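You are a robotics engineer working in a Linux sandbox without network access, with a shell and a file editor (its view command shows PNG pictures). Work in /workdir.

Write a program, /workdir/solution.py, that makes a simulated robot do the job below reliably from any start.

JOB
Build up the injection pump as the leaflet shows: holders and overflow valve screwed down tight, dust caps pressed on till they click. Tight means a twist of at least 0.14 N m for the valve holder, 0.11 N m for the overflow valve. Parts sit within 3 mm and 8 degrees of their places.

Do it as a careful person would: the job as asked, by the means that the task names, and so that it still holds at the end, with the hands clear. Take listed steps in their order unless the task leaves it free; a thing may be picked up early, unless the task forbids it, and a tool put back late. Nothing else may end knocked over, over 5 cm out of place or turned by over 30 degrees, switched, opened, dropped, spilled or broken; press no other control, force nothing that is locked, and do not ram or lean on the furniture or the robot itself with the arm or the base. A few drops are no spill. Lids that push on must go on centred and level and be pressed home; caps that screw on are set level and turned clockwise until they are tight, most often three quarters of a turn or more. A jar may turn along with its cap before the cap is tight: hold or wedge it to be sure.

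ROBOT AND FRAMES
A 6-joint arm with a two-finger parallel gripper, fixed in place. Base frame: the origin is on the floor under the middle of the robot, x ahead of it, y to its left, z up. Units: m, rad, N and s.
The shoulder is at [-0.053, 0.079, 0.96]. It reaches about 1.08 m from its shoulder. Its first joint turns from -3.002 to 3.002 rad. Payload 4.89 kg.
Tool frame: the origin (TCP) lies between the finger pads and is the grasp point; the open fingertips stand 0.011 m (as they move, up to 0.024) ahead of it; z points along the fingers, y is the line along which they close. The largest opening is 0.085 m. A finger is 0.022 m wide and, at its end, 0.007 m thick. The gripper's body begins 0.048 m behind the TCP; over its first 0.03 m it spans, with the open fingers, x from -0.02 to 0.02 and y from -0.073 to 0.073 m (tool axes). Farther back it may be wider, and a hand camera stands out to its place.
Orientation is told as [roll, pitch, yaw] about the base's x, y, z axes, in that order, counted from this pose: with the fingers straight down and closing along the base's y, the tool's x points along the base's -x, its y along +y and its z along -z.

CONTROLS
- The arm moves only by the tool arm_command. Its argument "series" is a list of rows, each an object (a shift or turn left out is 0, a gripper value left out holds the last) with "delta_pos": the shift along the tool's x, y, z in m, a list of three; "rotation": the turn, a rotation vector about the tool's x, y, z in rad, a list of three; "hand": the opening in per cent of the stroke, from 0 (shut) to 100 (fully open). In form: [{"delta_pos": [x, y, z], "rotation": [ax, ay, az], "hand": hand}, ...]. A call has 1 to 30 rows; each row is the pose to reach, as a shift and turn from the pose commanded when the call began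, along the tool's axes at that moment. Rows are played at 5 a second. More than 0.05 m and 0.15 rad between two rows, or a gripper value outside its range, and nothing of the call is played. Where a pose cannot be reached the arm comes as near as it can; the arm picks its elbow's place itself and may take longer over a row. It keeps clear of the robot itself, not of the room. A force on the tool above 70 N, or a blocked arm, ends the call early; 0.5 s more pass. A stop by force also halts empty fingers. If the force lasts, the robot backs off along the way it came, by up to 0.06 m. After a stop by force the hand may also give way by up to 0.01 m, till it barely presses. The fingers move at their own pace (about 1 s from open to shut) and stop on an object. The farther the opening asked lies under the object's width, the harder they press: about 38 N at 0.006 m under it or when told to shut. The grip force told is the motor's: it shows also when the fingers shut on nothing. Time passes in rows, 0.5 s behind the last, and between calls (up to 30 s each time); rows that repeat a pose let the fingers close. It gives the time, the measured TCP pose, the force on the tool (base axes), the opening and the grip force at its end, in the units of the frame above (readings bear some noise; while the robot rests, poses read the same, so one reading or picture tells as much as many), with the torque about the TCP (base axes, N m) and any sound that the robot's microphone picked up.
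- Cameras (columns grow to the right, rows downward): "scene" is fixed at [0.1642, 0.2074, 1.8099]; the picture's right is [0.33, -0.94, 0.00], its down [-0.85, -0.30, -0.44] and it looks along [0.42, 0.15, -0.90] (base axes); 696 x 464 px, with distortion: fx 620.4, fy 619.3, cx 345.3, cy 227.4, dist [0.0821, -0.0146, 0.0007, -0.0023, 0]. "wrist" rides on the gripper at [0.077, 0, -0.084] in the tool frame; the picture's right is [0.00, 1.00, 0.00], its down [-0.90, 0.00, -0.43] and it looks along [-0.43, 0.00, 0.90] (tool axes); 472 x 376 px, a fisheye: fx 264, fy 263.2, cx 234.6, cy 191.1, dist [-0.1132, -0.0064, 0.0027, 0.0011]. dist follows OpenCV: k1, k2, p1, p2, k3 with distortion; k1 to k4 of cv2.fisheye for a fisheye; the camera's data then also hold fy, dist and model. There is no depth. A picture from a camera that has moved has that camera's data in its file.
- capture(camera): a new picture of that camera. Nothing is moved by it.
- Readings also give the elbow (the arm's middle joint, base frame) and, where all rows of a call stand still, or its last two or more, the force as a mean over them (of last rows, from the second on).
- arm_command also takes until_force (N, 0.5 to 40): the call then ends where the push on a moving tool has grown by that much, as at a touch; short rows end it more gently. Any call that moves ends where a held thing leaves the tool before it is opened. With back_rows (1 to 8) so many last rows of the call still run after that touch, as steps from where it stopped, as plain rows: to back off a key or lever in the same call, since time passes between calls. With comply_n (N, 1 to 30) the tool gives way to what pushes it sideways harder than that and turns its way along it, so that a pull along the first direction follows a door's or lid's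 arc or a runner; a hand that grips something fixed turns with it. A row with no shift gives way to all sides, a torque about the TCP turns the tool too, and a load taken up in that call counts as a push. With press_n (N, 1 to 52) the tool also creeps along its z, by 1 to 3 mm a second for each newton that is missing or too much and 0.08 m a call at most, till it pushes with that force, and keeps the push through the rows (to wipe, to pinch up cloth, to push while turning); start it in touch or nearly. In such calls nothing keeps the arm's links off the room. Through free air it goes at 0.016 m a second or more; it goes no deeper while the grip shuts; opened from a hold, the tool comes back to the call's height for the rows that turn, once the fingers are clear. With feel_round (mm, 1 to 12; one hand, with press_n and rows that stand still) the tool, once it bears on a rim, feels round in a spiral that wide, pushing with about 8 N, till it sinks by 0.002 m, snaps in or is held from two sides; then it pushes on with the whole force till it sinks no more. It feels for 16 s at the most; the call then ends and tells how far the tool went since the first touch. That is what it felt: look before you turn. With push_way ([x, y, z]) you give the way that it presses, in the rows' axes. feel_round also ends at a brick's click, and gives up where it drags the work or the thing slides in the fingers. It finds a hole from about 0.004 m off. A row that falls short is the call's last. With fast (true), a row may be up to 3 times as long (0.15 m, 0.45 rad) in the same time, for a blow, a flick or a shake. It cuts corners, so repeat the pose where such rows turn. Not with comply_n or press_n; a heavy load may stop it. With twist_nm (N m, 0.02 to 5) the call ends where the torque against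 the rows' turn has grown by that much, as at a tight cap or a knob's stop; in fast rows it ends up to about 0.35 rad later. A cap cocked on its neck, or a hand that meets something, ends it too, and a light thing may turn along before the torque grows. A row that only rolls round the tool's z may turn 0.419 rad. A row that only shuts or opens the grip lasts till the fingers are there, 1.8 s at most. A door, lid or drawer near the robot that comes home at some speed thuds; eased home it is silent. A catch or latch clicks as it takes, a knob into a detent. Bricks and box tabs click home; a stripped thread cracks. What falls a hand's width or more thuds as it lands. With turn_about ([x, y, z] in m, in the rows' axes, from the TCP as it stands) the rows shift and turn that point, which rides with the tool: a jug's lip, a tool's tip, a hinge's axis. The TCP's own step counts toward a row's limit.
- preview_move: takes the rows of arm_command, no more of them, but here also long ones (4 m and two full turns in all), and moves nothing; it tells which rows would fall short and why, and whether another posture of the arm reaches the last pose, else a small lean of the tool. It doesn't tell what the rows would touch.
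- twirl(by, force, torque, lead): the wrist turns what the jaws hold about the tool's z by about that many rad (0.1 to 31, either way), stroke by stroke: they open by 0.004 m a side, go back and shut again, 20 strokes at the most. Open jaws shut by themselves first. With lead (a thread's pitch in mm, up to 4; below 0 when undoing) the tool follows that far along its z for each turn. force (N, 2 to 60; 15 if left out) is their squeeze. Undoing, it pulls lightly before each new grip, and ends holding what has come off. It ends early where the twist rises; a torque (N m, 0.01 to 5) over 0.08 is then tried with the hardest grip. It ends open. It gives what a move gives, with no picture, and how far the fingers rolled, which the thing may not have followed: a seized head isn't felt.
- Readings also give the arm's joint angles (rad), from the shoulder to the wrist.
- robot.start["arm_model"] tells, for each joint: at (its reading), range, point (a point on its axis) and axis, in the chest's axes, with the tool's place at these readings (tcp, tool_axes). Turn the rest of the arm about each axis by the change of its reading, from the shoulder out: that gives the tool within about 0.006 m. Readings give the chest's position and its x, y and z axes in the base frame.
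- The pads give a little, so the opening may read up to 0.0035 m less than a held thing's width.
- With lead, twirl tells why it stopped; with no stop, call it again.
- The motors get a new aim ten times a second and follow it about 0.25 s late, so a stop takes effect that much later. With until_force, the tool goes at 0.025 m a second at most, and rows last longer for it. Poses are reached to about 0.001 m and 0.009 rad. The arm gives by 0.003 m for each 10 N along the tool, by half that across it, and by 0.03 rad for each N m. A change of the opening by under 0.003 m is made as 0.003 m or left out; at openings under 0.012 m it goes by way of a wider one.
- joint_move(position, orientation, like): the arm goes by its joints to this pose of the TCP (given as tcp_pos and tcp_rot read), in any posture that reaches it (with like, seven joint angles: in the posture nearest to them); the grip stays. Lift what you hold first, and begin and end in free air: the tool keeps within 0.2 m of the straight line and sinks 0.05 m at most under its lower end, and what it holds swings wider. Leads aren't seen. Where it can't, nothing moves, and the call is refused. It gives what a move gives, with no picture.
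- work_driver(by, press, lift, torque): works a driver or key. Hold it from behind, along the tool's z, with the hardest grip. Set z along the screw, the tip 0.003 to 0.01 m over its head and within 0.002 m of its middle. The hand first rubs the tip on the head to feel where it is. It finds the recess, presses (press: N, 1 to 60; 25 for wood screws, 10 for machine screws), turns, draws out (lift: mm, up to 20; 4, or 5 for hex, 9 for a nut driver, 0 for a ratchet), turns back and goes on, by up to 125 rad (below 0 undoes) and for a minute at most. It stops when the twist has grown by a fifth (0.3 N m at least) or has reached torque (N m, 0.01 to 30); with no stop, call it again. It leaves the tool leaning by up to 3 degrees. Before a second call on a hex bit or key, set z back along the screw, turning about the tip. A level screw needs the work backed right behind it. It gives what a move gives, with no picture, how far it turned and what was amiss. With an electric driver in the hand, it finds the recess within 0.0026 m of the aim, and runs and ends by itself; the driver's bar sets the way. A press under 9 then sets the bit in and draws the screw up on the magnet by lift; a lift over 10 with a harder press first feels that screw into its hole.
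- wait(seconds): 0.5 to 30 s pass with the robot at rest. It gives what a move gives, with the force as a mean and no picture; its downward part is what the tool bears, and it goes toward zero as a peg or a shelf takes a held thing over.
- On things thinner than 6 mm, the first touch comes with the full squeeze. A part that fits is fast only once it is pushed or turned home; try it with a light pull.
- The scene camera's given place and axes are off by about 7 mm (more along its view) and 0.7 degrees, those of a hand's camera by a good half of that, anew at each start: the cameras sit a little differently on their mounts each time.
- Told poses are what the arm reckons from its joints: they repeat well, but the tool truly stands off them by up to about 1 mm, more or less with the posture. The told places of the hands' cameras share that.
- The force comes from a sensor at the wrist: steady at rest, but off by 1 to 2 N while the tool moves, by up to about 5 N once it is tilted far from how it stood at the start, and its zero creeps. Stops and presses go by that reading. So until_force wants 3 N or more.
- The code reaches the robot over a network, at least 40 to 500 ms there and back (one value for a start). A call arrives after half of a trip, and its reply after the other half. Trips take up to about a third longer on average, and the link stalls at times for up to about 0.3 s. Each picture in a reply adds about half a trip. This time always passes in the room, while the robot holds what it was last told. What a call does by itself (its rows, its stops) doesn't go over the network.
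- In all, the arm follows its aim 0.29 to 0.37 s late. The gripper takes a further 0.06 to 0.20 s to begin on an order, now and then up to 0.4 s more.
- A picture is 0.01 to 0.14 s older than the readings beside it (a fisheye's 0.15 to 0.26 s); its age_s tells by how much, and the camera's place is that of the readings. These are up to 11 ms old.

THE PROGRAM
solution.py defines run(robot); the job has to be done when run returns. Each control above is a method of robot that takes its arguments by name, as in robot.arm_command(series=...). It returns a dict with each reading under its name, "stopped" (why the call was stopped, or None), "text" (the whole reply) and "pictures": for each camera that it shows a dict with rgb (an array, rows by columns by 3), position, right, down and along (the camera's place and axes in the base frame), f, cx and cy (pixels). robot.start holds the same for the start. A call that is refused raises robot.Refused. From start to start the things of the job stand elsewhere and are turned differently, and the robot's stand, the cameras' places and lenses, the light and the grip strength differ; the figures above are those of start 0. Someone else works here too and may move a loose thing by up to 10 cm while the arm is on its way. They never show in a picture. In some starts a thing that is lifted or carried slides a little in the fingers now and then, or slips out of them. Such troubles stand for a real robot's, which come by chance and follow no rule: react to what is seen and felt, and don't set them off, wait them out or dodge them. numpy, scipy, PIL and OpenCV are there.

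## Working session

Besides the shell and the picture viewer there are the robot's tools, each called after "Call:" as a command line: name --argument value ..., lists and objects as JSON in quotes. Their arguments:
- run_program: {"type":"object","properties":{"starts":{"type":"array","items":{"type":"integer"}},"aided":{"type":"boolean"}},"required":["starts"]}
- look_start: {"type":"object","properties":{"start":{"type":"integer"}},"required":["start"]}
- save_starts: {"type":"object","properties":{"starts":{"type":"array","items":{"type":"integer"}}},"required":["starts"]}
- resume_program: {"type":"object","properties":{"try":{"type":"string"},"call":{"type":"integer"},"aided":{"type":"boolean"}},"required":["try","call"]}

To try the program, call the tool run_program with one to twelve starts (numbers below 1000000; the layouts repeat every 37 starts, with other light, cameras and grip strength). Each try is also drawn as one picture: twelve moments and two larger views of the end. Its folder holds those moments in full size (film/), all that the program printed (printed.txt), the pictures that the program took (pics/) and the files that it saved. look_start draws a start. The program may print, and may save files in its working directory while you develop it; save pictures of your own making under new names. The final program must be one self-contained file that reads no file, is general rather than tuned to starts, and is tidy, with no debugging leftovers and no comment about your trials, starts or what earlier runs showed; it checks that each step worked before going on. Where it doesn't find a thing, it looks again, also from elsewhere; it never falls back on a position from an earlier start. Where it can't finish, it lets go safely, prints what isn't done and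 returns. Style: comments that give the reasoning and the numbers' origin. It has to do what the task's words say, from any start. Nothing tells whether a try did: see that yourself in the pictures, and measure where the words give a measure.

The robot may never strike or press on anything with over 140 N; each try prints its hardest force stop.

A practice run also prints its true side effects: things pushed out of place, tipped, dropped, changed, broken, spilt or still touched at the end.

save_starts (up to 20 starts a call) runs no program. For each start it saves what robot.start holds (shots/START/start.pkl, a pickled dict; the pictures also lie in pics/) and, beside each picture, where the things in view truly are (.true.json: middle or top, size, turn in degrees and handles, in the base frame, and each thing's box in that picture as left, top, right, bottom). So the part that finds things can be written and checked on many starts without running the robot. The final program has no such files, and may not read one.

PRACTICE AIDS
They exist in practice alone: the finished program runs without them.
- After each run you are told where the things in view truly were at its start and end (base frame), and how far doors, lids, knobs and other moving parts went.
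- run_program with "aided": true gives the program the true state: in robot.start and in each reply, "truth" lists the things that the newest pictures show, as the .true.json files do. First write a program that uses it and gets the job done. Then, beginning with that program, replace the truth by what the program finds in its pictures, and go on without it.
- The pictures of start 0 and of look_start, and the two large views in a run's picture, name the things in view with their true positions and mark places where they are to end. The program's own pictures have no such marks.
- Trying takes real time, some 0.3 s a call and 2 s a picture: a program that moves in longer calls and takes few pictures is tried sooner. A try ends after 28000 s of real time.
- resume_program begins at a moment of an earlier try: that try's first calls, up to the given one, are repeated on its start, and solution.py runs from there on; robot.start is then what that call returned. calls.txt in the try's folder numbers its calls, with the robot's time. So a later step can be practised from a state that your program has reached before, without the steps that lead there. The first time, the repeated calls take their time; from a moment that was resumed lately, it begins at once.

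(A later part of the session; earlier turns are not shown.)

```bash
cd /workdir && cat src/s3_things.py src/s4_view.py src/s5_pump.py
```

```text
# ---------------------------------------------------------------------------------------------
# The things of the job, measured in calibrated close-ups.
# ---------------------------------------------------------------------------------------------

# The pump's frame lies on the bench under the middle of the four big ports: x points to the
# drive shaft, y to the back.
PUMP_TOP = 118 * MM
PORT_X = np.array([-72, -24, 24, 72, 122]) * MM
PORT_RADIUS = np.array([11.1, 11.1, 11.1, 11.1, 8.1]) * MM
FOOT_PLATE = (-110, 137, -61, 61, 0, 8)
PUMP_BRASS = [(-160, -128, -64, -44, 22, 82),        # the governor's lever, and the four bolts
              *[(x - 7, x + 7, y - 7, y + 7, 8, 13) for x in (-102, 127) for y in (-49, 49)]]
PUMP_STEEL = [(-100, 145, -26, 26, 78, 118),         # head with the ports
              (-88, 92, -34, -26, 75, 101),          # side cover
              (-100, 141, -37, 37, 8, 78),           # cam housing
              (-162, -98, -44, 44, 12, 112),         # governor
              (141, 153, -42, 42, 24, 72),           # round flange, as a cross of two boxes
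              (141, 153, -30, 30, 6, 90),
              (153, 197, -11, 11, 37, 59)]           # drive shaft
PUMP_BOXES = [FOOT_PLATE, *PUMP_BRASS, *PUMP_STEEL]

# The two blue boards: the plate, then its rings and pegs.
BOARDS = [[(-105, 105, -65, 65, 0, 10),
           *[(x - 11, x + 11, -46, -24, 10, 16) for x in (-75, -25, 25, 75)],
           *[(x - 3, x + 3, 32, 38, 10, 18) for x in (-75, -25, 25, 75)]],
          [(-130, 130, -65, 65, 0, 10),
           *[(x - 13, x + 13, 22, 48, 10, 16) for x in (-100, -50, 0, 50, 100)]]]

# The leaflet is an A3 sheet on a stand; the box takes in the stand behind it.
LEAFLET_BOX, LEAFLET_LEAN = (-210, 210, 0, 150, 0, 297), 26 * DEG

# The parts from foot to top: (from, to, width, sides, surface). End faces have no length.
PROFILES = {
    "holder": [(0, 0, 15, 0, "black"), (0, 11, 20, 0, "brass"), (11, 29, 24, 6, "brass"),
               (29, 34, 19, 0, "brass"), (34, 46, 11, 0, "steel")],
    "cap": [(0, 17, 17, 0, "red")],
    "spring": [(0, 21, 10.5, 0, "green")],
    "overflow": [(0, 10, 13.5, 0, "black"), (10, 11.5, 19.5, 0, "mirror"),
                 (11.5, 33, 19, 6, "black"), (33, 38, 11, 0, "steel")],
    "valve": [(0, 16, 14.8, 0, "mirror"), (16, 16, 14.8, 0, "steel"), (16, 30, 6.6, 0, "black")],
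}


@functools.cache
def rims_of(kind):
    """Points on both rims of each section of a part, in the part's frame."""
    rims = []
    for z0, z1, width, sides, _ in PROFILES[kind]:
        ring = (heading((np.arange(18) // 3 + 0.5) * np.pi / 3) / 0.866 if sides
                else heading(np.arange(18) * np.pi / 9))
        rims.append([ring * width / 2 + z * UP for z in (z0, z1)])
    return np.reshape(rims, (-1, 36, 3)) * MM


class Part(Solid):
    """A loose part. Its frame lies in the middle of its foot, with z towards its top."""

    def __init__(self, kind, frame):
        super().__init__(frame, rods=[section[:4] for section in PROFILES[kind]])
        self.kind, self.length = kind, PROFILES[kind][-1][1] * MM
        self.axis, self.middle = frame[:3, 2], moved(frame, self.length / 2 * UP)
        self.score = self.likeness = 0.0

    def points(self):
        return moved(self.frame, rims_of(self.kind).reshape(-1, 3))


class Bench:
    """What is known to stand on the bench, and how far the robot keeps from it."""

    def __init__(self, kinematics):
        self.kinematics = kinematics
        self.height = 0.74               # a usual bench; measured once the pump is found
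        self.top = None
        self.wood = None
        self.pump = None
        self.leaflet = None
        self.boards = []
        self.parts = []

    def port(self, index):
        return moved(self.pump.frame, [PORT_X[index], 0, PUMP_TOP])

    def fixtures(self):
        return [s for s in (self.pump, self.leaflet, *self.boards) if s is not None]

    def levels_near(self, place, radius):
        """The heights of the tops that a part near this place may rest on."""
        if place[2] > self.height + PUMP_TOP:
            return [self.height + PUMP_TOP]
        tops = [Solid(solid.frame, solid.boxes[:1] / MM) for solid in (self.pump, *self.boards)]
        return [self.height, *{self.height + top.boxes[0, 2, 1] for top in tops
                               if top.distance(place) < radius}]

    def likelihood(self, part):
        """A part neither floats nor sinks into things, and it is seldom tilted."""
        points = np.vstack([part.points(), np.linspace(*part.points().reshape(-1, 2, 18, 3)
                                                       .swapaxes(0, 1), 4)[1:3].reshape(-1, 3)])
        prop = min(solid.distance(points).min() for solid in (self.pump, *self.boards))
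        gap = min(prop, points[:, 2].min() - self.height)
        upright = abs(part.axis[2])
        tilted = 0.001 < upright < 0.99999 or 0.001 < abs(part.frame[2, 1]) * (upright < 0.5)
        return (1 - min(0.3, max(0, abs(gap) - 2.5 * MM) / 0.02)) * (
            1 if not tilted else 0.96 if prop < 4 * MM else 0.85)

    def room(self, points, skip=None, most=0.03):
        """The least distance of each set of points from anything but the skipped part."""
        least = np.minimum(most, points[..., 2] - self.height)
        low, high = (pick(points.reshape(-1, 3), 0) for pick in (np.min, np.max))
        for thing in self.fixtures() + self.parts:
            if thing is not skip and thing.near((low + high) / 2,
                                                most + np.linalg.norm(high - low) / 2):
                near = thing.near(points, most)
                least[near] = np.minimum(least[near], thing.distance(points[near]))
        return least.min(-1)

    def body_room(self, tool, opening):
        """Room round the robot without its fingertips; below zero for a pose out of reach."""
        joints = self.kinematics.joints(tool)
        if not self.kinematics.allowed(joints, slack=0.05):
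            return -1.0
        body = moved(tool, hand_points(round(opening, 3))[1])
        balls = self.kinematics.balls(joints)
        own = np.linalg.norm(body[::5, None] - balls[:8], axis=-1).min() - 0.06
        return min(self.room(body), self.room(balls, most=0.09) - 0.06, own)

    def hand_room(self, tool, opening, load=None, skip=None):
        """Room round the whole robot with what it carries."""
        tips = hand_points(round(opening, 3))[0]
        if load is not None:
            tips = np.vstack([tips, load.points()])
        return min(self.room(moved(tool, tips), skip), self.body_room(tool, opening))
# ---------------------------------------------------------------------------------------------
# Pictures.
# ---------------------------------------------------------------------------------------------

class View:
    """One picture of the hand camera, with the camera's calibrated pose."""

    def __init__(self, picture, opening, correction):
        self.rgb, self.opening = picture["rgb"], opening
        self.focal = np.array([picture["f"], picture["fy"]])
        self.centre = np.array([picture["cx"], picture["cy"]])
        self.lens = np.array(picture["dist"], float)
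        axes = np.array([picture["right"], picture["down"], picture["along"]]).T
        self.told = pose(picture["position"], Rotation.from_matrix(axes).as_matrix())
        self.tool = self.told @ inverse(CAMERA_MOUNT)
        self.correct(correction)

    @property
    def light(self):
        return np.float32(np.linspace(0, 1, 256) ** 2.2)[self.rgb]       # undo the gamma

    def correct(self, correction):
        self.frame = self.told @ pose(correction[:3], turn(correction[3:]))
        self.eye = self.frame[:3, 3]

    def project(self, points):
        local = (points - self.eye) @ self.frame[:3, :3]
        aside = np.hypot(local[..., 0], local[..., 1]) + 1e-12
        angle = np.arctan2(aside, local[..., 2])
        limited = np.minimum(angle, 1.3)                 # the lens's formula folds back beyond
        bent = angle * np.polyval([*self.lens[::-1], 1], limited ** 2)
        return local[..., :2] * (bent / aside)[..., None] * self.focal + self.centre

    def rays(self, pixels):
        flat = (np.asarray(pixels, float) - self.centre) / self.focal
        bent = np.linalg.norm(flat, axis=-1) + 1e-12
        angle = bent
        for _ in range(6):
            angle = bent / np.polyval([*self.lens[::-1], 1], np.minimum(angle, 1.3) ** 2)
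        local = np.concatenate([flat * (np.sin(angle) / bent)[..., None],
                                np.cos(angle)[..., None]], -1)
        return local @ self.frame[:3, :3].T

    def on_level(self, pixels, height):
        rays = self.rays(pixels)
        return self.eye + rays * (height - self.eye[2]) / np.minimum(rays[..., 2:], -1e-3)

    def shows(self, pixels):
        """Inside the picture and inside the lens's circle of about 245 px."""
        size = np.array(self.rgb.shape[1::-1])
        return (np.all((pixels > 3) & (pixels < size - 4), -1)
                & (np.linalg.norm(pixels - self.centre, axis=-1) < 232))

    def hidden(self, points, solids, skin=0.0):
        """Which of the points lie behind the hand or one of the solids."""
        toward = self.eye - points
        share = np.linspace(0, 1, 50)[1:-1, None] ** 2           # short steps near the points
        steps = points[:, None] + toward[:, None] * share
        out = np.zeros(len(points), bool)
        for solid in solids:
            out |= solid.distance(steps).min(1) < skin
        steps = self.eye - unit(toward)[:, None] * np.arange(0.06, 0.15, 0.003)[:, None]
        nearer = np.linalg.norm(steps - self.eye, axis=-1) < np.linalg.norm(toward, axis=-1)[:, None]
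        inside = hand_solid(self.tool, self.opening).distance(steps) < max(skin, 1.5 * MM)
        return out | np.any(inside & nearer, 1)


def sample(image, pixels, order=1):
    return map_coordinates(image, [pixels[..., 1], pixels[..., 0]], order=order, mode="nearest")


def peak_of(curves):
    """Where each row has its greatest value, between the samples, and that value."""
    rows = np.arange(len(curves))
    at = np.clip(curves.argmax(1), 1, curves.shape[1] - 2)
    before, top, after = curves[rows, at - 1], curves[rows, at], curves[rows, at + 1]
    return at + np.clip((before - after) / (2 * (before - 2 * top + after) - 1e-12), -1, 1), top
# ---------------------------------------------------------------------------------------------
# Finding the pump, and calibrating the hand camera on its five ports.
# ---------------------------------------------------------------------------------------------

def spot_pump(view, bench_height):
    """A rough pose of the pump from a row of five dark spots in a plain grey face, or None."""
    cell, level = 2 * MM, bench_height + PUMP_TOP
    ticks = np.arange(-0.45, 0.45, cell)
    grid = np.stack([*np.meshgrid(view.eye[0] + ticks, view.eye[1] + ticks),
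                     np.full((len(ticks),) * 2, level)], -1)
    pixels = view.project(grid).astype(np.float32)
    seen = np.log(cv2.remap(view.light, pixels, None, cv2.INTER_LINEAR) + 0.01)
    grey = seen.mean(2)
    radius = np.hypot(*np.meshgrid(*[np.arange(-11, 12)] * 2)) * cell / MM

    def mean_over(image, mask):
        return cv2.filter2D(image, -1, (mask / mask.sum()).astype(np.float32))

    ring = (radius > 14) & (radius < 21)
    around = mean_over(grey, ring)
    uneven = np.sqrt(np.maximum(mean_over(grey ** 2, ring) - around ** 2, 0))
    coloured = np.abs(mean_over(seen[..., 0] - seen[..., 2], ring))
    dark = (around - mean_over(grey, radius < 7.5) - uneven - 0.5 * coloured) * view.shows(pixels)
    spread = maximum_filter(dark, 5)
    spots = np.argwhere((dark == maximum_filter(dark, 9)) & (dark > 0.05))
    spots = spots[np.argsort(-dark[tuple(spots.T)])[:60]]
    span, shares = PORT_X[-1] - PORT_X[0], (PORT_X - PORT_X[0]) / np.ptp(PORT_X)
    best, found = 0.15, None
    for first, last in itertools.permutations(spots, 2):
        scale = span / (np.linalg.norm(last - first) * cell)
        if 0.8 < scale < 1.25:
            row = np.rint(first + shares[:, None] * (last - first)).astype(int)
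            between = (row[1:] + row[:-1]) // 2
            score = spread[tuple(row.T)].min() - max(0, dark[tuple(between.T)].max())
            if score > best:
                # The row's apparent length tells how far from the camera it really is.
                best = score
                found = view.eye + (grid[tuple(row[[0, -1]].T)] - view.eye) * scale
    if found is None:
        return None
    along = unit(found[1] - found[0])
    return pose(found[0] - PORT_X[0] * along - PUMP_TOP * UP, turn(np.arctan2(*along[1::-1]) * UP))


def port_rims(pump, wider=0.0):
    ring = heading(np.arange(32) * np.pi / 16)
    return moved(pump, np.vstack([[x, 0, PUMP_TOP] + ring * (radius + wider)
                                  for x, radius in zip(PORT_X, PORT_RADIUS)]))


def match_rims(view, pump, roam):
    """Where the ports' rims really are in a picture: which rim points were found, their pixels,
    the outward directions there, and how well the five rims agree with the picture."""
    rims = port_rims(pump)
    pixels = view.project(rims)
    loops = pixels.reshape(5, -1, 2)
    along = unit(np.roll(loops, -1, 1) - np.roll(loops, 1, 1)).reshape(-1, 2)
    outward = along[:, ::-1] * [1, -1]
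    outward *= np.sign(np.sum(outward * (view.project(port_rims(pump, MM)) - pixels), 1))[:, None]
    usable = view.shows(pixels) & ~view.hidden(rims, [], skin=5 * MM)
    pixels, outward = pixels[usable], outward[usable]
    grey = view.light.mean(2)
    soft = np.log(cv2.GaussianBlur(grey, (0, 0), 1.2) + 0.02)
    shifts = np.array(list(itertools.product(range(-roam, roam + 1), repeat=2)))[:, None]
    rise = (sample(soft, pixels + shifts + 1.5 * outward)
            - sample(soft, pixels + shifts - 1.5 * outward))
    agreement = np.clip(rise, -0.4, 0.4).mean(1) / 0.4
    pixels = pixels + shifts[agreement.argmax()]
    steps = np.arange(-4, 4.01, 0.25)
    profile = sample(grey, pixels[:, None] + outward[:, None] * steps[:, None], order=3)
    at, rise = peak_of(profile[:, 8:] - profile[:, :-8])
    pixels = pixels + outward * (steps[4] + at * 0.25)[:, None]
    sharp = rise > 0.15 * profile.max(1)
    return np.flatnonzero(usable)[sharp], pixels[sharp], outward[sharp], agreement.max()


def calibrate(views, pump, correction):
    """Fit the camera's error on its mount and the pump's pose to the rims in all the views.

    Returns both and the median miss in pixels.
    """
    def pump_at(x):
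        return pose(pump[:3, 3] + x[6:9], turn(x[9] * UP) @ pump[:3, :3])

    def misses(x):
        rims, out = port_rims(pump_at(x)), []
        for view, (which, pixels, outward, _) in zip(views, matches):
            view.correct(x[:6])
            # x[10]: the bright face bleeds into the dark ports by a part of a pixel.
            out.append(np.sum((view.project(rims[which]) - pixels) * outward, 1) - x[10] / MM)
        # The mount is told to be off by some 4 mm and 0.4 degrees.
        return np.concatenate([*out, x[:3] / (4 * MM), x[3:6] / (0.4 * DEG)])

    x = np.r_[correction, np.zeros(5)]
    for roam in (16, 4, 0, 0):
        for view in views:
            view.correct(x[:6])
        matches = [match_rims(view, pump_at(x), roam) for view in views]
        x = least_squares(misses, x, loss="soft_l1", f_scale=0.3, x_scale=MM).x
    return x[:6], pump_at(x), np.median(np.abs(misses(x)))
```

```bash
cd /workdir && cat src/s6_parts.py
```

```text
# ---------------------------------------------------------------------------------------------
# Finding the loose things. Every pixel is given shares of a few shades; a part is found where
# the drawing of its model covers the shades that its surfaces have.
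# ---------------------------------------------------------------------------------------------

# Mean and spread of log brightness, log red/green and log blue/green. They count from the
# bench's wood in the same picture, which takes out the exposure and the colour cast.
SHADES = {"wood":   (-0.2, 0.5, 0.02, 0.07, -0.02, 0.11),
          "shadow": (-1.3, 0.6, 0.12, 0.11, -0.18, 0.2),
          "blue":   (-0.7, 0.8, -1.0, 0.25, 1.5, 0.35),
          "pink":   (-0.9, 0.8, 1.1, 0.4, 0.3, 0.15),
          "red":    (-1.6, 0.9, 2.6, 0.5, 0.25, 0.3),
          "green":  (-1.4, 0.9, -1.7, 0.55, -0.6, 0.5),
          "yellow": (-1.1, 1.0, 0.25, 0.25, -1.5, 0.45),
          "glint":  (1.05, 0.3, -0.2, 0.13, -0.3, 0.45),
          "grey":   (-0.3, 1.1, -0.28, 0.09, 0.52, 0.14),
          "dark":   (-3.0, 0.7, -0.2, 0.2, 0.45, 0.35)}
# How much each shade speaks for or against a surface. Polished steel mirrors what it stands on,
# and the bench shows through a spring.
#                       wood shadow blue  pink  red   green yellow glint grey  dark
SURFACES = {"red":    (-1.0, -1.0, -1.0, 1.0, 1.0, -1.0, -1.0, -1.0, -0.5, 0.3),
            "green":  (-0.5, -0.5, -0.5, -0.5, -0.5, 1.0, -0.5, -0.5, -0.5, 0.0),
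            "brass":  (-1.0, -0.3, -1.0, -0.5, -1.0, -1.0, 1.0, 1.0, 0.1, 0.1),
            "steel":  (-1.0, -0.3, -0.7, -0.7, -1.0, -1.0, -0.3, 0.8, 1.0, 0.6),
            "black":  (-1.0, -0.3, -1.0, -0.7, -1.0, -1.0, -0.5, 0.3, 0.7, 1.0),
            "mirror": (-0.2, 0.4, -0.2, -0.2, -0.5, -0.5, -0.2, 0.8, 0.9, 0.6)}
# The surface by which parts are first noticed; the plain ones come last.
MARKS = {"brass": ["holder"], "red": ["cap"], "green": ["spring"], "steel": ["overflow", "valve"]}
CELL = 3 * MM            # of the grids on which the views are put together


def tones_of(view):
    red, green, blue = np.moveaxis(np.log(view.light + 0.004), -1, 0)
    return np.stack([(red + green + blue) / 3, red - green, blue - green], -1)


def wood_colour(views, pump):
    """The colour of the bench in front of the pump, most of which is bare."""
    strip = moved(pump.frame, box_points(-150, 150, -170, -80, 0, 0, 6))
    found = []
    for view in views:
        pixels = view.project(strip)
        u, v = pixels[view.shows(pixels) & ~view.hidden(strip, [pump])].astype(int).T
        found.append(tones_of(view)[v, u, 1:])
    return np.median(np.vstack(found), 0)


def read(image, pixels):
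    return cv2.remap(np.ascontiguousarray(image, np.float32), pixels, None, cv2.INTER_LINEAR)


def disc(radius):
    return cv2.getStructuringElement(cv2.MORPH_ELLIPSE, (2 * int(radius) + 1,) * 2)


class Evidence:
    """What each pixel of a view says: a few colour maps, votes for each surface, and edges."""

    def __init__(self, view, bench):
        self.view = view
        tones = tones_of(view)
        wooden = np.abs(tones[..., 1:] - bench.wood).max(-1) < 0.12
        tones -= np.median(tones[wooden], 0) if wooden.sum() > 500 else [-1.2, *bench.wood]
        table = np.array(list(SHADES.values()), np.float32)
        apart = np.square((tones[..., None, :] - table[:, ::2]) / table[:, 1::2]).sum(-1)
        shares = (1 + apart / 8) ** -5.5 / table[:, 1::2].prod(1)      # bells with wide skirts
        shares /= shares.sum(-1, keepdims=True) + 0.02
        shade = dict(zip(SHADES, np.moveaxis(shares, -1, 0)))
        self.blue, self.bluish = np.float16(shade["blue"]), np.float16(tones[..., 2])

        pixels = np.stack(np.meshgrid(*map(np.arange, view.rgb.shape[1::-1])), -1)
        rays = view.rays(pixels)

        def reach(solid, skin=1.5 * MM):
            return solid.reach(view.eye, rays, skin) if solid else np.full(wooden.shape, np.inf)

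        plate, brass, steel = (reach(Solid(bench.pump.frame, boxes))
                               for boxes in ([FOOT_PLATE], PUMP_BRASS, PUMP_STEEL))
        seen = view.shows(pixels) & np.isinf(reach(hand_solid(view.tool, view.opening)))
        self.known = seen & np.isinf(np.minimum(brass, steel))
        # Down to this height a ray is not stopped by the hand or the pump.
        self.lowest = np.where(seen, view.eye[2] + np.minimum(steel, 2) * np.minimum(rays[..., 2], 0),
                               9).astype(np.float32)
        if bench.top:
            seen &= reach(bench.leaflet, 8 * MM) >= steel
            self.known &= seen & np.isfinite(reach(bench.top, -2 * MM))

        self.votes = np.float16(shares @ np.array(list(SURFACES.values())).T)
        self.votes[..., 0] -= 1.3 * shade["pink"] * np.isfinite(plate)
        self.votes *= self.known[..., None]
        # Against the pump or the floor only the three strong colours tell.
        for index, name in enumerate(("red", "green", "yellow")):
            self.votes[..., index] += shade[name] * (seen & ~self.known & np.isinf(brass))

        # Edges across and down the picture, scaled so that any clear edge peaks near 1.
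        soft = cv2.GaussianBlur(view.light, (0, 0), 0.7)
        slopes = np.abs(np.gradient(soft, axis=(1, 0))).sum(-1)
        scale = cv2.dilate(np.hypot(*slopes), disc(2)) + 0.06 * soft.sum(-1) + 0.005
        self.edges = np.float16((slopes / scale - 0.2) * self.known)

    def spend(self, part):
        """Pixels that belong to one part can speak for no other."""
        mask = np.zeros(self.known.shape, np.uint8)
        for rim in self.view.project(moved(part.frame, rims_of(part.kind))):
            cv2.fillConvexPoly(mask, cv2.convexHull(np.int32(rim * 16)), 1, shift=4)
        inside = cv2.dilate(mask, disc(1)) > 0
        self.votes[inside] = np.minimum(self.votes[inside], 0)

    def pixels(self, points):
        return np.float32(self.view.project(points)).reshape(-1, points.shape[-2], 2)

    def at(self, image, points):
        return read(image, self.pixels(points)).reshape(points.shape[:-1])

    def worth(self, points):
        """How well the view shows the points: near and steep views count most."""
        way, pixels = self.view.eye - points, self.pixels(points)
        lowest = cv2.remap(self.lowest, pixels, None, cv2.INTER_NEAREST, borderValue=9)
        clear = lowest.reshape(way.shape[:-1]) < points[..., 2] + 12 * MM
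        return clear * (0.2 * np.maximum(way[..., 2], 0) / np.sum(way ** 2, -1)) ** 2


class Blend:
    """Averages images of several views at a set of points."""

    def __init__(self, evidence, points):
        self.pixels = [one.pixels(points) for one in evidence]
        self.worth = np.array([np.float32(one.worth(points)) for one in evidence])
        self.weights = self.worth ** 2 / (np.sum(self.worth ** 2, 0) + 1e-9)

    def of(self, images):
        return sum(weight * read(image, pixels).reshape(weight.shape)
                   for weight, image, pixels in zip(self.weights, images, self.pixels))


class Patch:
    """The votes and edges of one view round a place, on a grid of the given cell size."""

    def __init__(self, evidence, kind, place, radius, cell):
        self.view, self.kind, self.size = evidence.view, kind, 2 * int(radius / cell) + 1
        self.zoom = np.linalg.norm(place - self.view.eye) / self.view.focal[0] / cell
        self.shift = self.size // 2 - self.zoom * self.view.project(place)

        def cut(image, offset=(0, 0)):
            warp = np.c_[np.eye(2) * self.zoom, self.shift - offset]
            return cv2.warpAffine(np.float32(image), warp, (self.size,) * 2, flags=cv2.INTER_CUBIC)

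        self.known = cut(evidence.known)
        self.votes = np.array([cut(evidence.votes[..., list(SURFACES).index(section[4])])
                               for section in PROFILES[kind]])
        # An edge under the drawing's outline counts like a strip of 2 mm with the right shade.
        self.edges = [cut(image, offset) * 2 * MM / cell
                      for image, offset in zip(evidence.edges, np.eye(2) / 2)]

    def project(self, points):
        return self.view.project(points) * self.zoom + self.shift

    def draw(self, frame):
        """The part's sections by number, the far ones painted first; and their outlines."""
        rims = np.int32(self.project(moved(frame, rims_of(self.kind))) * 16)
        eye = (self.view.eye - frame[:3, 3]) @ frame[:3, 2] / MM
        near = [abs((z0 + z1) / 2 - eye) for z0, z1, *_ in PROFILES[self.kind]]
        drawing = np.zeros((self.size + 1,) * 2, np.uint8)
        for index in np.argsort(near)[::-1]:
            cv2.fillConvexPoly(drawing, cv2.convexHull(rims[index]), int(index) + 1, shift=4)
        inner = drawing[:-1, :-1]
        return inner.copy(), (inner != drawing[:-1, 1:], inner != drawing[1:, :-1])

    def score(self, frame):
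        drawing, outlines = self.draw(frame)
        covered = np.flatnonzero(drawing)
        return (self.votes.reshape(len(self.votes), -1)[drawing.flat[covered] - 1, covered].sum()
                + sum(edges[outline].sum() for edges, outline in zip(self.edges, outlines)))

    def scores(self, part, shifts):
        """The scores of the part at many small shifts at once."""
        drawing, outlines = self.draw(part.frame)
        masks = [*(drawing == number + 1 for number in range(len(self.votes))), *outlines]
        left, top, width, height = cv2.boundingRect(np.uint8(drawing))
        corner = np.maximum([left - 1, top - 1], 0)
        box = np.s_[corner[1]:top + height + 1, corner[0]:left + width + 1]
        table = sum(cv2.matchTemplate(image, np.float32(mask[box]), cv2.TM_CCORR)
                    for image, mask in zip([*self.votes, *self.edges], masks))
        return sample(table, self.project(part.middle + shifts) - self.project(part.middle) + corner)


def resting(kind, place, axes):
    """The frame of a part whose middle is over the place and whose lowest point is level with it."""
    half = PROFILES[kind][-1][1] * MM / 2
    lowest = (rims_of(kind) @ axes[2]).min()
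    return pose([*(place[:2] - half * axes[:2, 2]), place[2] - lowest], axes)


def is_hexagon(kind):
    return any(section[3] for section in PROFILES[kind])


def likely_turns(kind, propped):
    """How a part can rest: on its foot, on its head, on its side, or propped on an edge."""
    spins = turn(np.arange(0, 60, 15 if is_hexagon(kind) else 60)[:, None] * DEG * UP)
    round_about = turn(np.arange(0, 360, 18)[:, None] * DEG * UP)
    lying = [axes @ turn(tilt * DEG * EY) for axes in round_about
             for tilt in ((90, 66, 114) if propped else (90,))]
    if len(PROFILES[kind]) == 1:                 # both ends look alike
        return [*spins, *lying[:len(lying) // 2]]
    return [*spins, *lying, *(spins @ turn(np.pi * EX) if is_hexagon(kind) else [])]


def fit_part(kind, evidence, seed, bench):
    """The pose near the seed in which the part agrees best with the views, or None."""
    half = PROFILES[kind][-1][1] * MM / 2
    patches = [Patch(one, kind, seed, half + 24 * MM, 1.1 * MM) for one in evidence]
    levels = bench.levels_near(seed, half + 15 * MM)
    ticks = np.arange(-15, 15.1, 1.2) * MM
    places = np.stack(np.meshgrid(seed[0] + ticks, seed[1] + ticks, levels), -1).reshape(-1, 3)
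    guesses = []
    for axes in likely_turns(kind, propped=len(levels) > 1):
        part = Part(kind, pose(seed - half * axes[:, 2], axes))
        shifts = places + (Part(kind, resting(kind, np.zeros(3), axes)).middle - seed)
        scores = sum(patch.scores(part, shifts) for patch in patches).reshape(-1, len(levels))
        for level, best in enumerate(scores.argmax(0)):
            place = places[best * len(levels) + level]
            guess = Part(kind, resting(kind, place, axes))
            guesses.append((scores[best, level] * bench.likelihood(guess), place, axes))
    guesses.sort(key=lambda guess: -guess[0])
    # Refine the best guess, and close runners-up that point quite another way.
    cell = min(np.linalg.norm(one.view.eye - seed) for one in evidence) / 500
    tried, fits = [], []
    for score, place, axes in guesses:
        if (score > 0.8 * guesses[0][0] > 0 and len(tried) < 3
                and all(axes[:, 2] @ axis < 0.7 for axis in tried)):
            tried.append(axes[:, 2])
            fits += polish(kind, evidence, place, axes, cell)
    return max(fits, key=lambda fit: fit.score * bench.likelihood(fit), default=None)


def polish(kind, evidence, place, axes, cell):
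    """Refine a resting pose, first at its tilt and then freely; gives both."""
    first = Part(kind, resting(kind, place, axes))
    patches = [Patch(one, kind, first.middle, first.length / 2 + 14 * MM, cell) for one in evidence]
    area = sum(np.count_nonzero(patch.draw(first.frame)[0]) for patch in patches)

    def frame_at(x):
        return resting(kind, place + x[:3], turn(x[3] * UP) @ axes @ turn(x[4:]))

    def score(x):
        frame = frame_at(x)
        # The second term: heights are known to a millimetre or two.
        return sum(patch.score(frame) for patch in patches) - area * (x[2] / (12 * MM)) ** 2

    spin = 0.1 * (is_hexagon(kind) or abs(axes[2, 2]) < 0.9)
    level = climb(score, np.zeros(7), [MM, MM, MM, spin, 0, 0, 0], 3)
    free = climb(score, level[0], [MM, MM, MM, 0, 0.12, 0.12, 0.15 * is_hexagon(kind)], 3)
    fits = []
    for x, value in (level, free):
        part = Part(kind, frame_at(x))
        known = np.concatenate([patch.known[patch.draw(part.frame)[0] > 0] for patch in patches])
        part.score = value * cell ** 2
        part.likeness = value / max(known.sum(), 0.6 * len(known), 1)
        fits.append(part)
    return fits


def squared(part, bench):
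    """A part that stands nearly upright on a top stands exactly upright, and exactly on it."""
    frame = part.frame
    if part.axis[2] < 0 and len(PROFILES[part.kind]) == 1:
        frame = turned_over(part).frame
    levels = np.array(bench.levels_near(part.middle, 8 * MM))
    level = levels[np.abs(levels - part.points()[:, 2].min()).argmin()]
    if abs(frame[2, 2]) > 0.985 and abs(level - part.points()[:, 2].min()) < 3 * MM:
        axis = np.sign(frame[2, 2]) * UP
        across = unit(frame[:3, 0] * [1, 1, 0])
        frame = resting(part.kind, [*part.middle[:2], level],
                        np.column_stack([across, np.cross(axis, across), axis]))
    return Part(part.kind, frame)


def turned_over(part):
    return Part(part.kind, part.frame @ pose(part.length * UP, turn(np.pi * EX)))


def find_parts(evidence, bench, grid):
    """All parts over a grid of points at about their height."""
    blend = Blend(evidence, grid)
    searched = (blend.worth.max(0) > 0.08) & (bench.top.distance(grid * [1, 1, 0]
                                                                 + bench.height * UP) < CELL)
    parts = []
    for mark, kinds in MARKS.items():
        left = searched.copy()
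        for _ in range(40):
            votes = [np.maximum(one.votes[..., list(SURFACES).index(mark)], 0) for one in evidence]
            strength = cv2.GaussianBlur(blend.of(votes), (0, 0), 4 * MM / CELL) * left
            if strength.max() < 0.2:
                break
            spot = np.unravel_index(strength.argmax(), strength.shape)
            worth = blend.worth[:, spot[0], spot[1]]
            best = [evidence[i] for i in np.argsort(-worth)[:3] if worth[i] > 0.2 * worth.max()]
            fits = [fit_part(kind, best, grid[spot], bench) for kind in kinds]
            fits = [fit for fit in fits if fit and fit.likeness > 0.35
                    and all(other.distance(fit.middle) > 2 * MM for other in parts + bench.parts)]
            if fits:
                parts.append(squared(max(fits, key=lambda fit: fit.score), bench))
                for one in evidence:
                    one.spend(parts[-1])
            left &= np.linalg.norm(grid - grid[spot], axis=-1) > (6 if fits else 14) * MM
    return parts


def has_moved(part, evidence):
    """Whether a view that shows the part's place fails to show the part there."""
    patch = Patch(evidence, part.kind, part.middle, part.length / 2 + 18 * MM, 0.5 * MM)
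    known = patch.known[patch.draw(part.frame)[0] > 0]
    ticks = np.arange(-8, 8.1, 0.5) * MM
    shifts = np.stack(np.meshgrid(ticks, ticks, 0), -1).reshape(-1, 3)
    scores = patch.scores(part, shifts) / max(known.sum(), 1)
    here = scores[np.linalg.norm(shifts, axis=1) < 2.2 * MM].max()
    LOG('has_moved', part.kind, 'known %.2f here %.2f max %.2f' % (known.mean(), here, scores.max()), shifts[scores.argmax()] * 1000)
    return known.mean() > 0.4 and here < max(0.2, 0.9 * scores.max())


def hollowness(cap, views):
    """How much darker than the cap's brightest side the middle of its top end is, as a
    logarithm; None if no view faces that end."""
    end = moved(cap.frame, cap.length * UP)
    spots = end + 3 * MM * heading(np.arange(12) * np.pi / 6) @ cap.frame[:3, :3].T
    facing = [view for view in views if unit(view.eye - end) @ cap.axis > 0.55
              and not view.hidden(spots, []).any()]
    if not facing:
        return None
    view = max(facing, key=lambda view: unit(view.eye - end) @ cap.axis)
    red = np.log(view.light[..., 0] + 0.004)
    whole = moved(cap.frame, box_points(-5.5, 5.5, -5.5, 5.5, 1, 16, 1.5))
    return (np.percentile(sample(red, view.project(whole)), 90)
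            - np.median(sample(red, view.project(spots))))


def fit_board(boxes, evidence, frame, steps):
    """Move a board's outline onto the border of the blue; gives it and the share that agrees."""
    _, length, _, width, _, height = np.array(boxes[0]) * MM
    share = np.linspace(-0.9, 0.9, 16)[:, None]
    sides = [(EX * length, EY * width), (EY * width, EX * length)]
    rim = np.vstack([sign * out + share * along for out, along in sides for sign in (1, -1)])
    outward = np.repeat([EX, -EX, EY, -EY], len(share), 0)
    worth = np.array([one.worth(moved(frame, rim + height * UP)) ** 2 for one in evidence])
    weights = worth / (worth.sum(0) + 0.01)

    def frame_at(x):
        return frame @ pose([x[0], x[1], 0], turn(x[2] * UP))

    def contrast(x):
        board, total = frame_at(x), 0
        for one, weight in zip(evidence, weights):
            if weight.max() > 0.03:
                # Where the camera sees a side of the board, the blue ends at its foot.
                facing = np.sum((moved(inverse(board), one.view.eye) - rim) * outward, 1) > 0
                border = rim + ~facing[:, None] * height * UP
                blue = one.at(one.blue, moved(board, border + aside * outward))
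                total += weight @ (blue[:3] - blue[3:]).mean(0)
        return total / (weights.sum() + 1e-9)

    aside = np.array([-1, -2.5, -6, 1, 2.5, 6])[:, None, None] * MM
    x, agreement = climb(contrast, np.zeros(3), steps)
    return Solid(frame_at(x), boxes), agreement


def find_boards(evidence, bench, grid):
    """Boards are blue patches of the right size; their rings tell which way round they lie."""
    blue = Blend(evidence, grid + 10 * MM * UP).of([one.blue for one in evidence])
    patches = cv2.morphologyEx(np.uint8(blue > 0.5), cv2.MORPH_OPEN, disc(3))
    boards = []
    for outline in cv2.findContours(patches, cv2.RETR_EXTERNAL, cv2.CHAIN_APPROX_NONE)[0]:
        points = np.float32(grid[outline[:, 0, 1], outline[:, 0, 0], :2])
        middle, size, angle = cv2.minAreaRect(points)
        if not 0.015 < np.prod(size) < 0.05:
            continue
        frame = pose([*middle, bench.height], turn((angle + 90 * (size[1] > size[0])) * DEG * UP))
        board, agreement = max((fit_board(boxes, evidence, frame, [4 * MM, 4 * MM, 0.03])
                                for boxes in BOARDS), key=lambda fit: fit[1])
        rings = np.vstack([box_points(*box.ravel() / MM, 2) for box in board.boxes[1:]])
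        ways = [board.frame, board.frame @ pose(rotation=turn(np.pi * UP))]
        edges = [one.edges.sum(0) * (one.blue > 0.5) for one in evidence]
        board.frame = max(ways, key=lambda way: Blend(evidence, moved(way, rings)).of(edges).mean())
        if agreement > 0.4:
            boards.append(board)
    return boards


def find_top_and_leaflet(evidence, bench, grid):
    """The bench's top and the leaflet's foot: floor and paper are bluer than the wood."""
    blend = Blend(evidence, grid)
    seen = blend.worth.max(0) > 0.02
    bluish = cv2.medianBlur(np.float32(blend.of([one.bluish for one in evidence])), 3)
    wood = cv2.morphologyEx(np.uint8(seen & (bluish < 0.13)), cv2.MORPH_OPEN, disc(2))
    outline = max(cv2.findContours(wood, cv2.RETR_EXTERNAL, cv2.CHAIN_APPROX_NONE)[0],
                  key=cv2.contourArea)
    # The pump is bolted on square with the bench. Only the front and the ends are seen whole.
    x, y, _ = moved(inverse(bench.pump.frame), grid[outline[:, 0, 1], outline[:, 0, 0]]).T / MM
    left, right, front = np.percentile(x, 3), np.percentile(x, 97), np.percentile(y, 8)
    top = Solid(bench.pump.frame, [(left, right, front, 450, -5, 0)])

    # The paper begins at a straight line of its width; the bench shows before it and beside it.
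    paper = np.float32(np.clip((bluish - 0.25) / 0.15, -1, 1) * seen * (bluish < 0.8))
    half = LEAFLET_BOX[1]
    probes = [(box_points(8 - half, half - 8, 5, 17, 0, 0, 12), 1),
              (box_points(-half, half, -17, -5, 0, 0, 12), -1),
              *[(box_points(*sorted((side * (half + 10), side * (half + 46))), 4, 16, 0, 0, 12), -3)
                for side in (1, -1)]]
    points = np.vstack([points for points, _ in probes])
    signs = np.concatenate([np.full(len(points), sign) for points, sign in probes])
    corner = moved(inverse(bench.pump.frame), grid[0, 0])

    def contrast(x):
        cells = (points @ turn(x[2] * UP).T + [x[0], x[1], 0] - corner) / CELL
        return signs @ read(paper, np.float32(cells[None, :, :2]))[0] / np.abs(signs).sum()

    tries = itertools.product(np.arange(-0.3, 0.31, 0.04), np.arange(0.08, 0.3, 0.012),
                              np.arange(-36, 37, 4) * DEG)
    x, agreement = climb(contrast, max(tries, key=contrast), [0.02, 0.006, 0.03])
    frame = bench.pump.frame @ pose([x[0], x[1], 0], turn(x[2] * UP) @ turn(-LEAFLET_LEAN * EX))
    return top, Solid(frame, [LEAFLET_BOX]) if agreement > 0.3 else bench.leaflet
```

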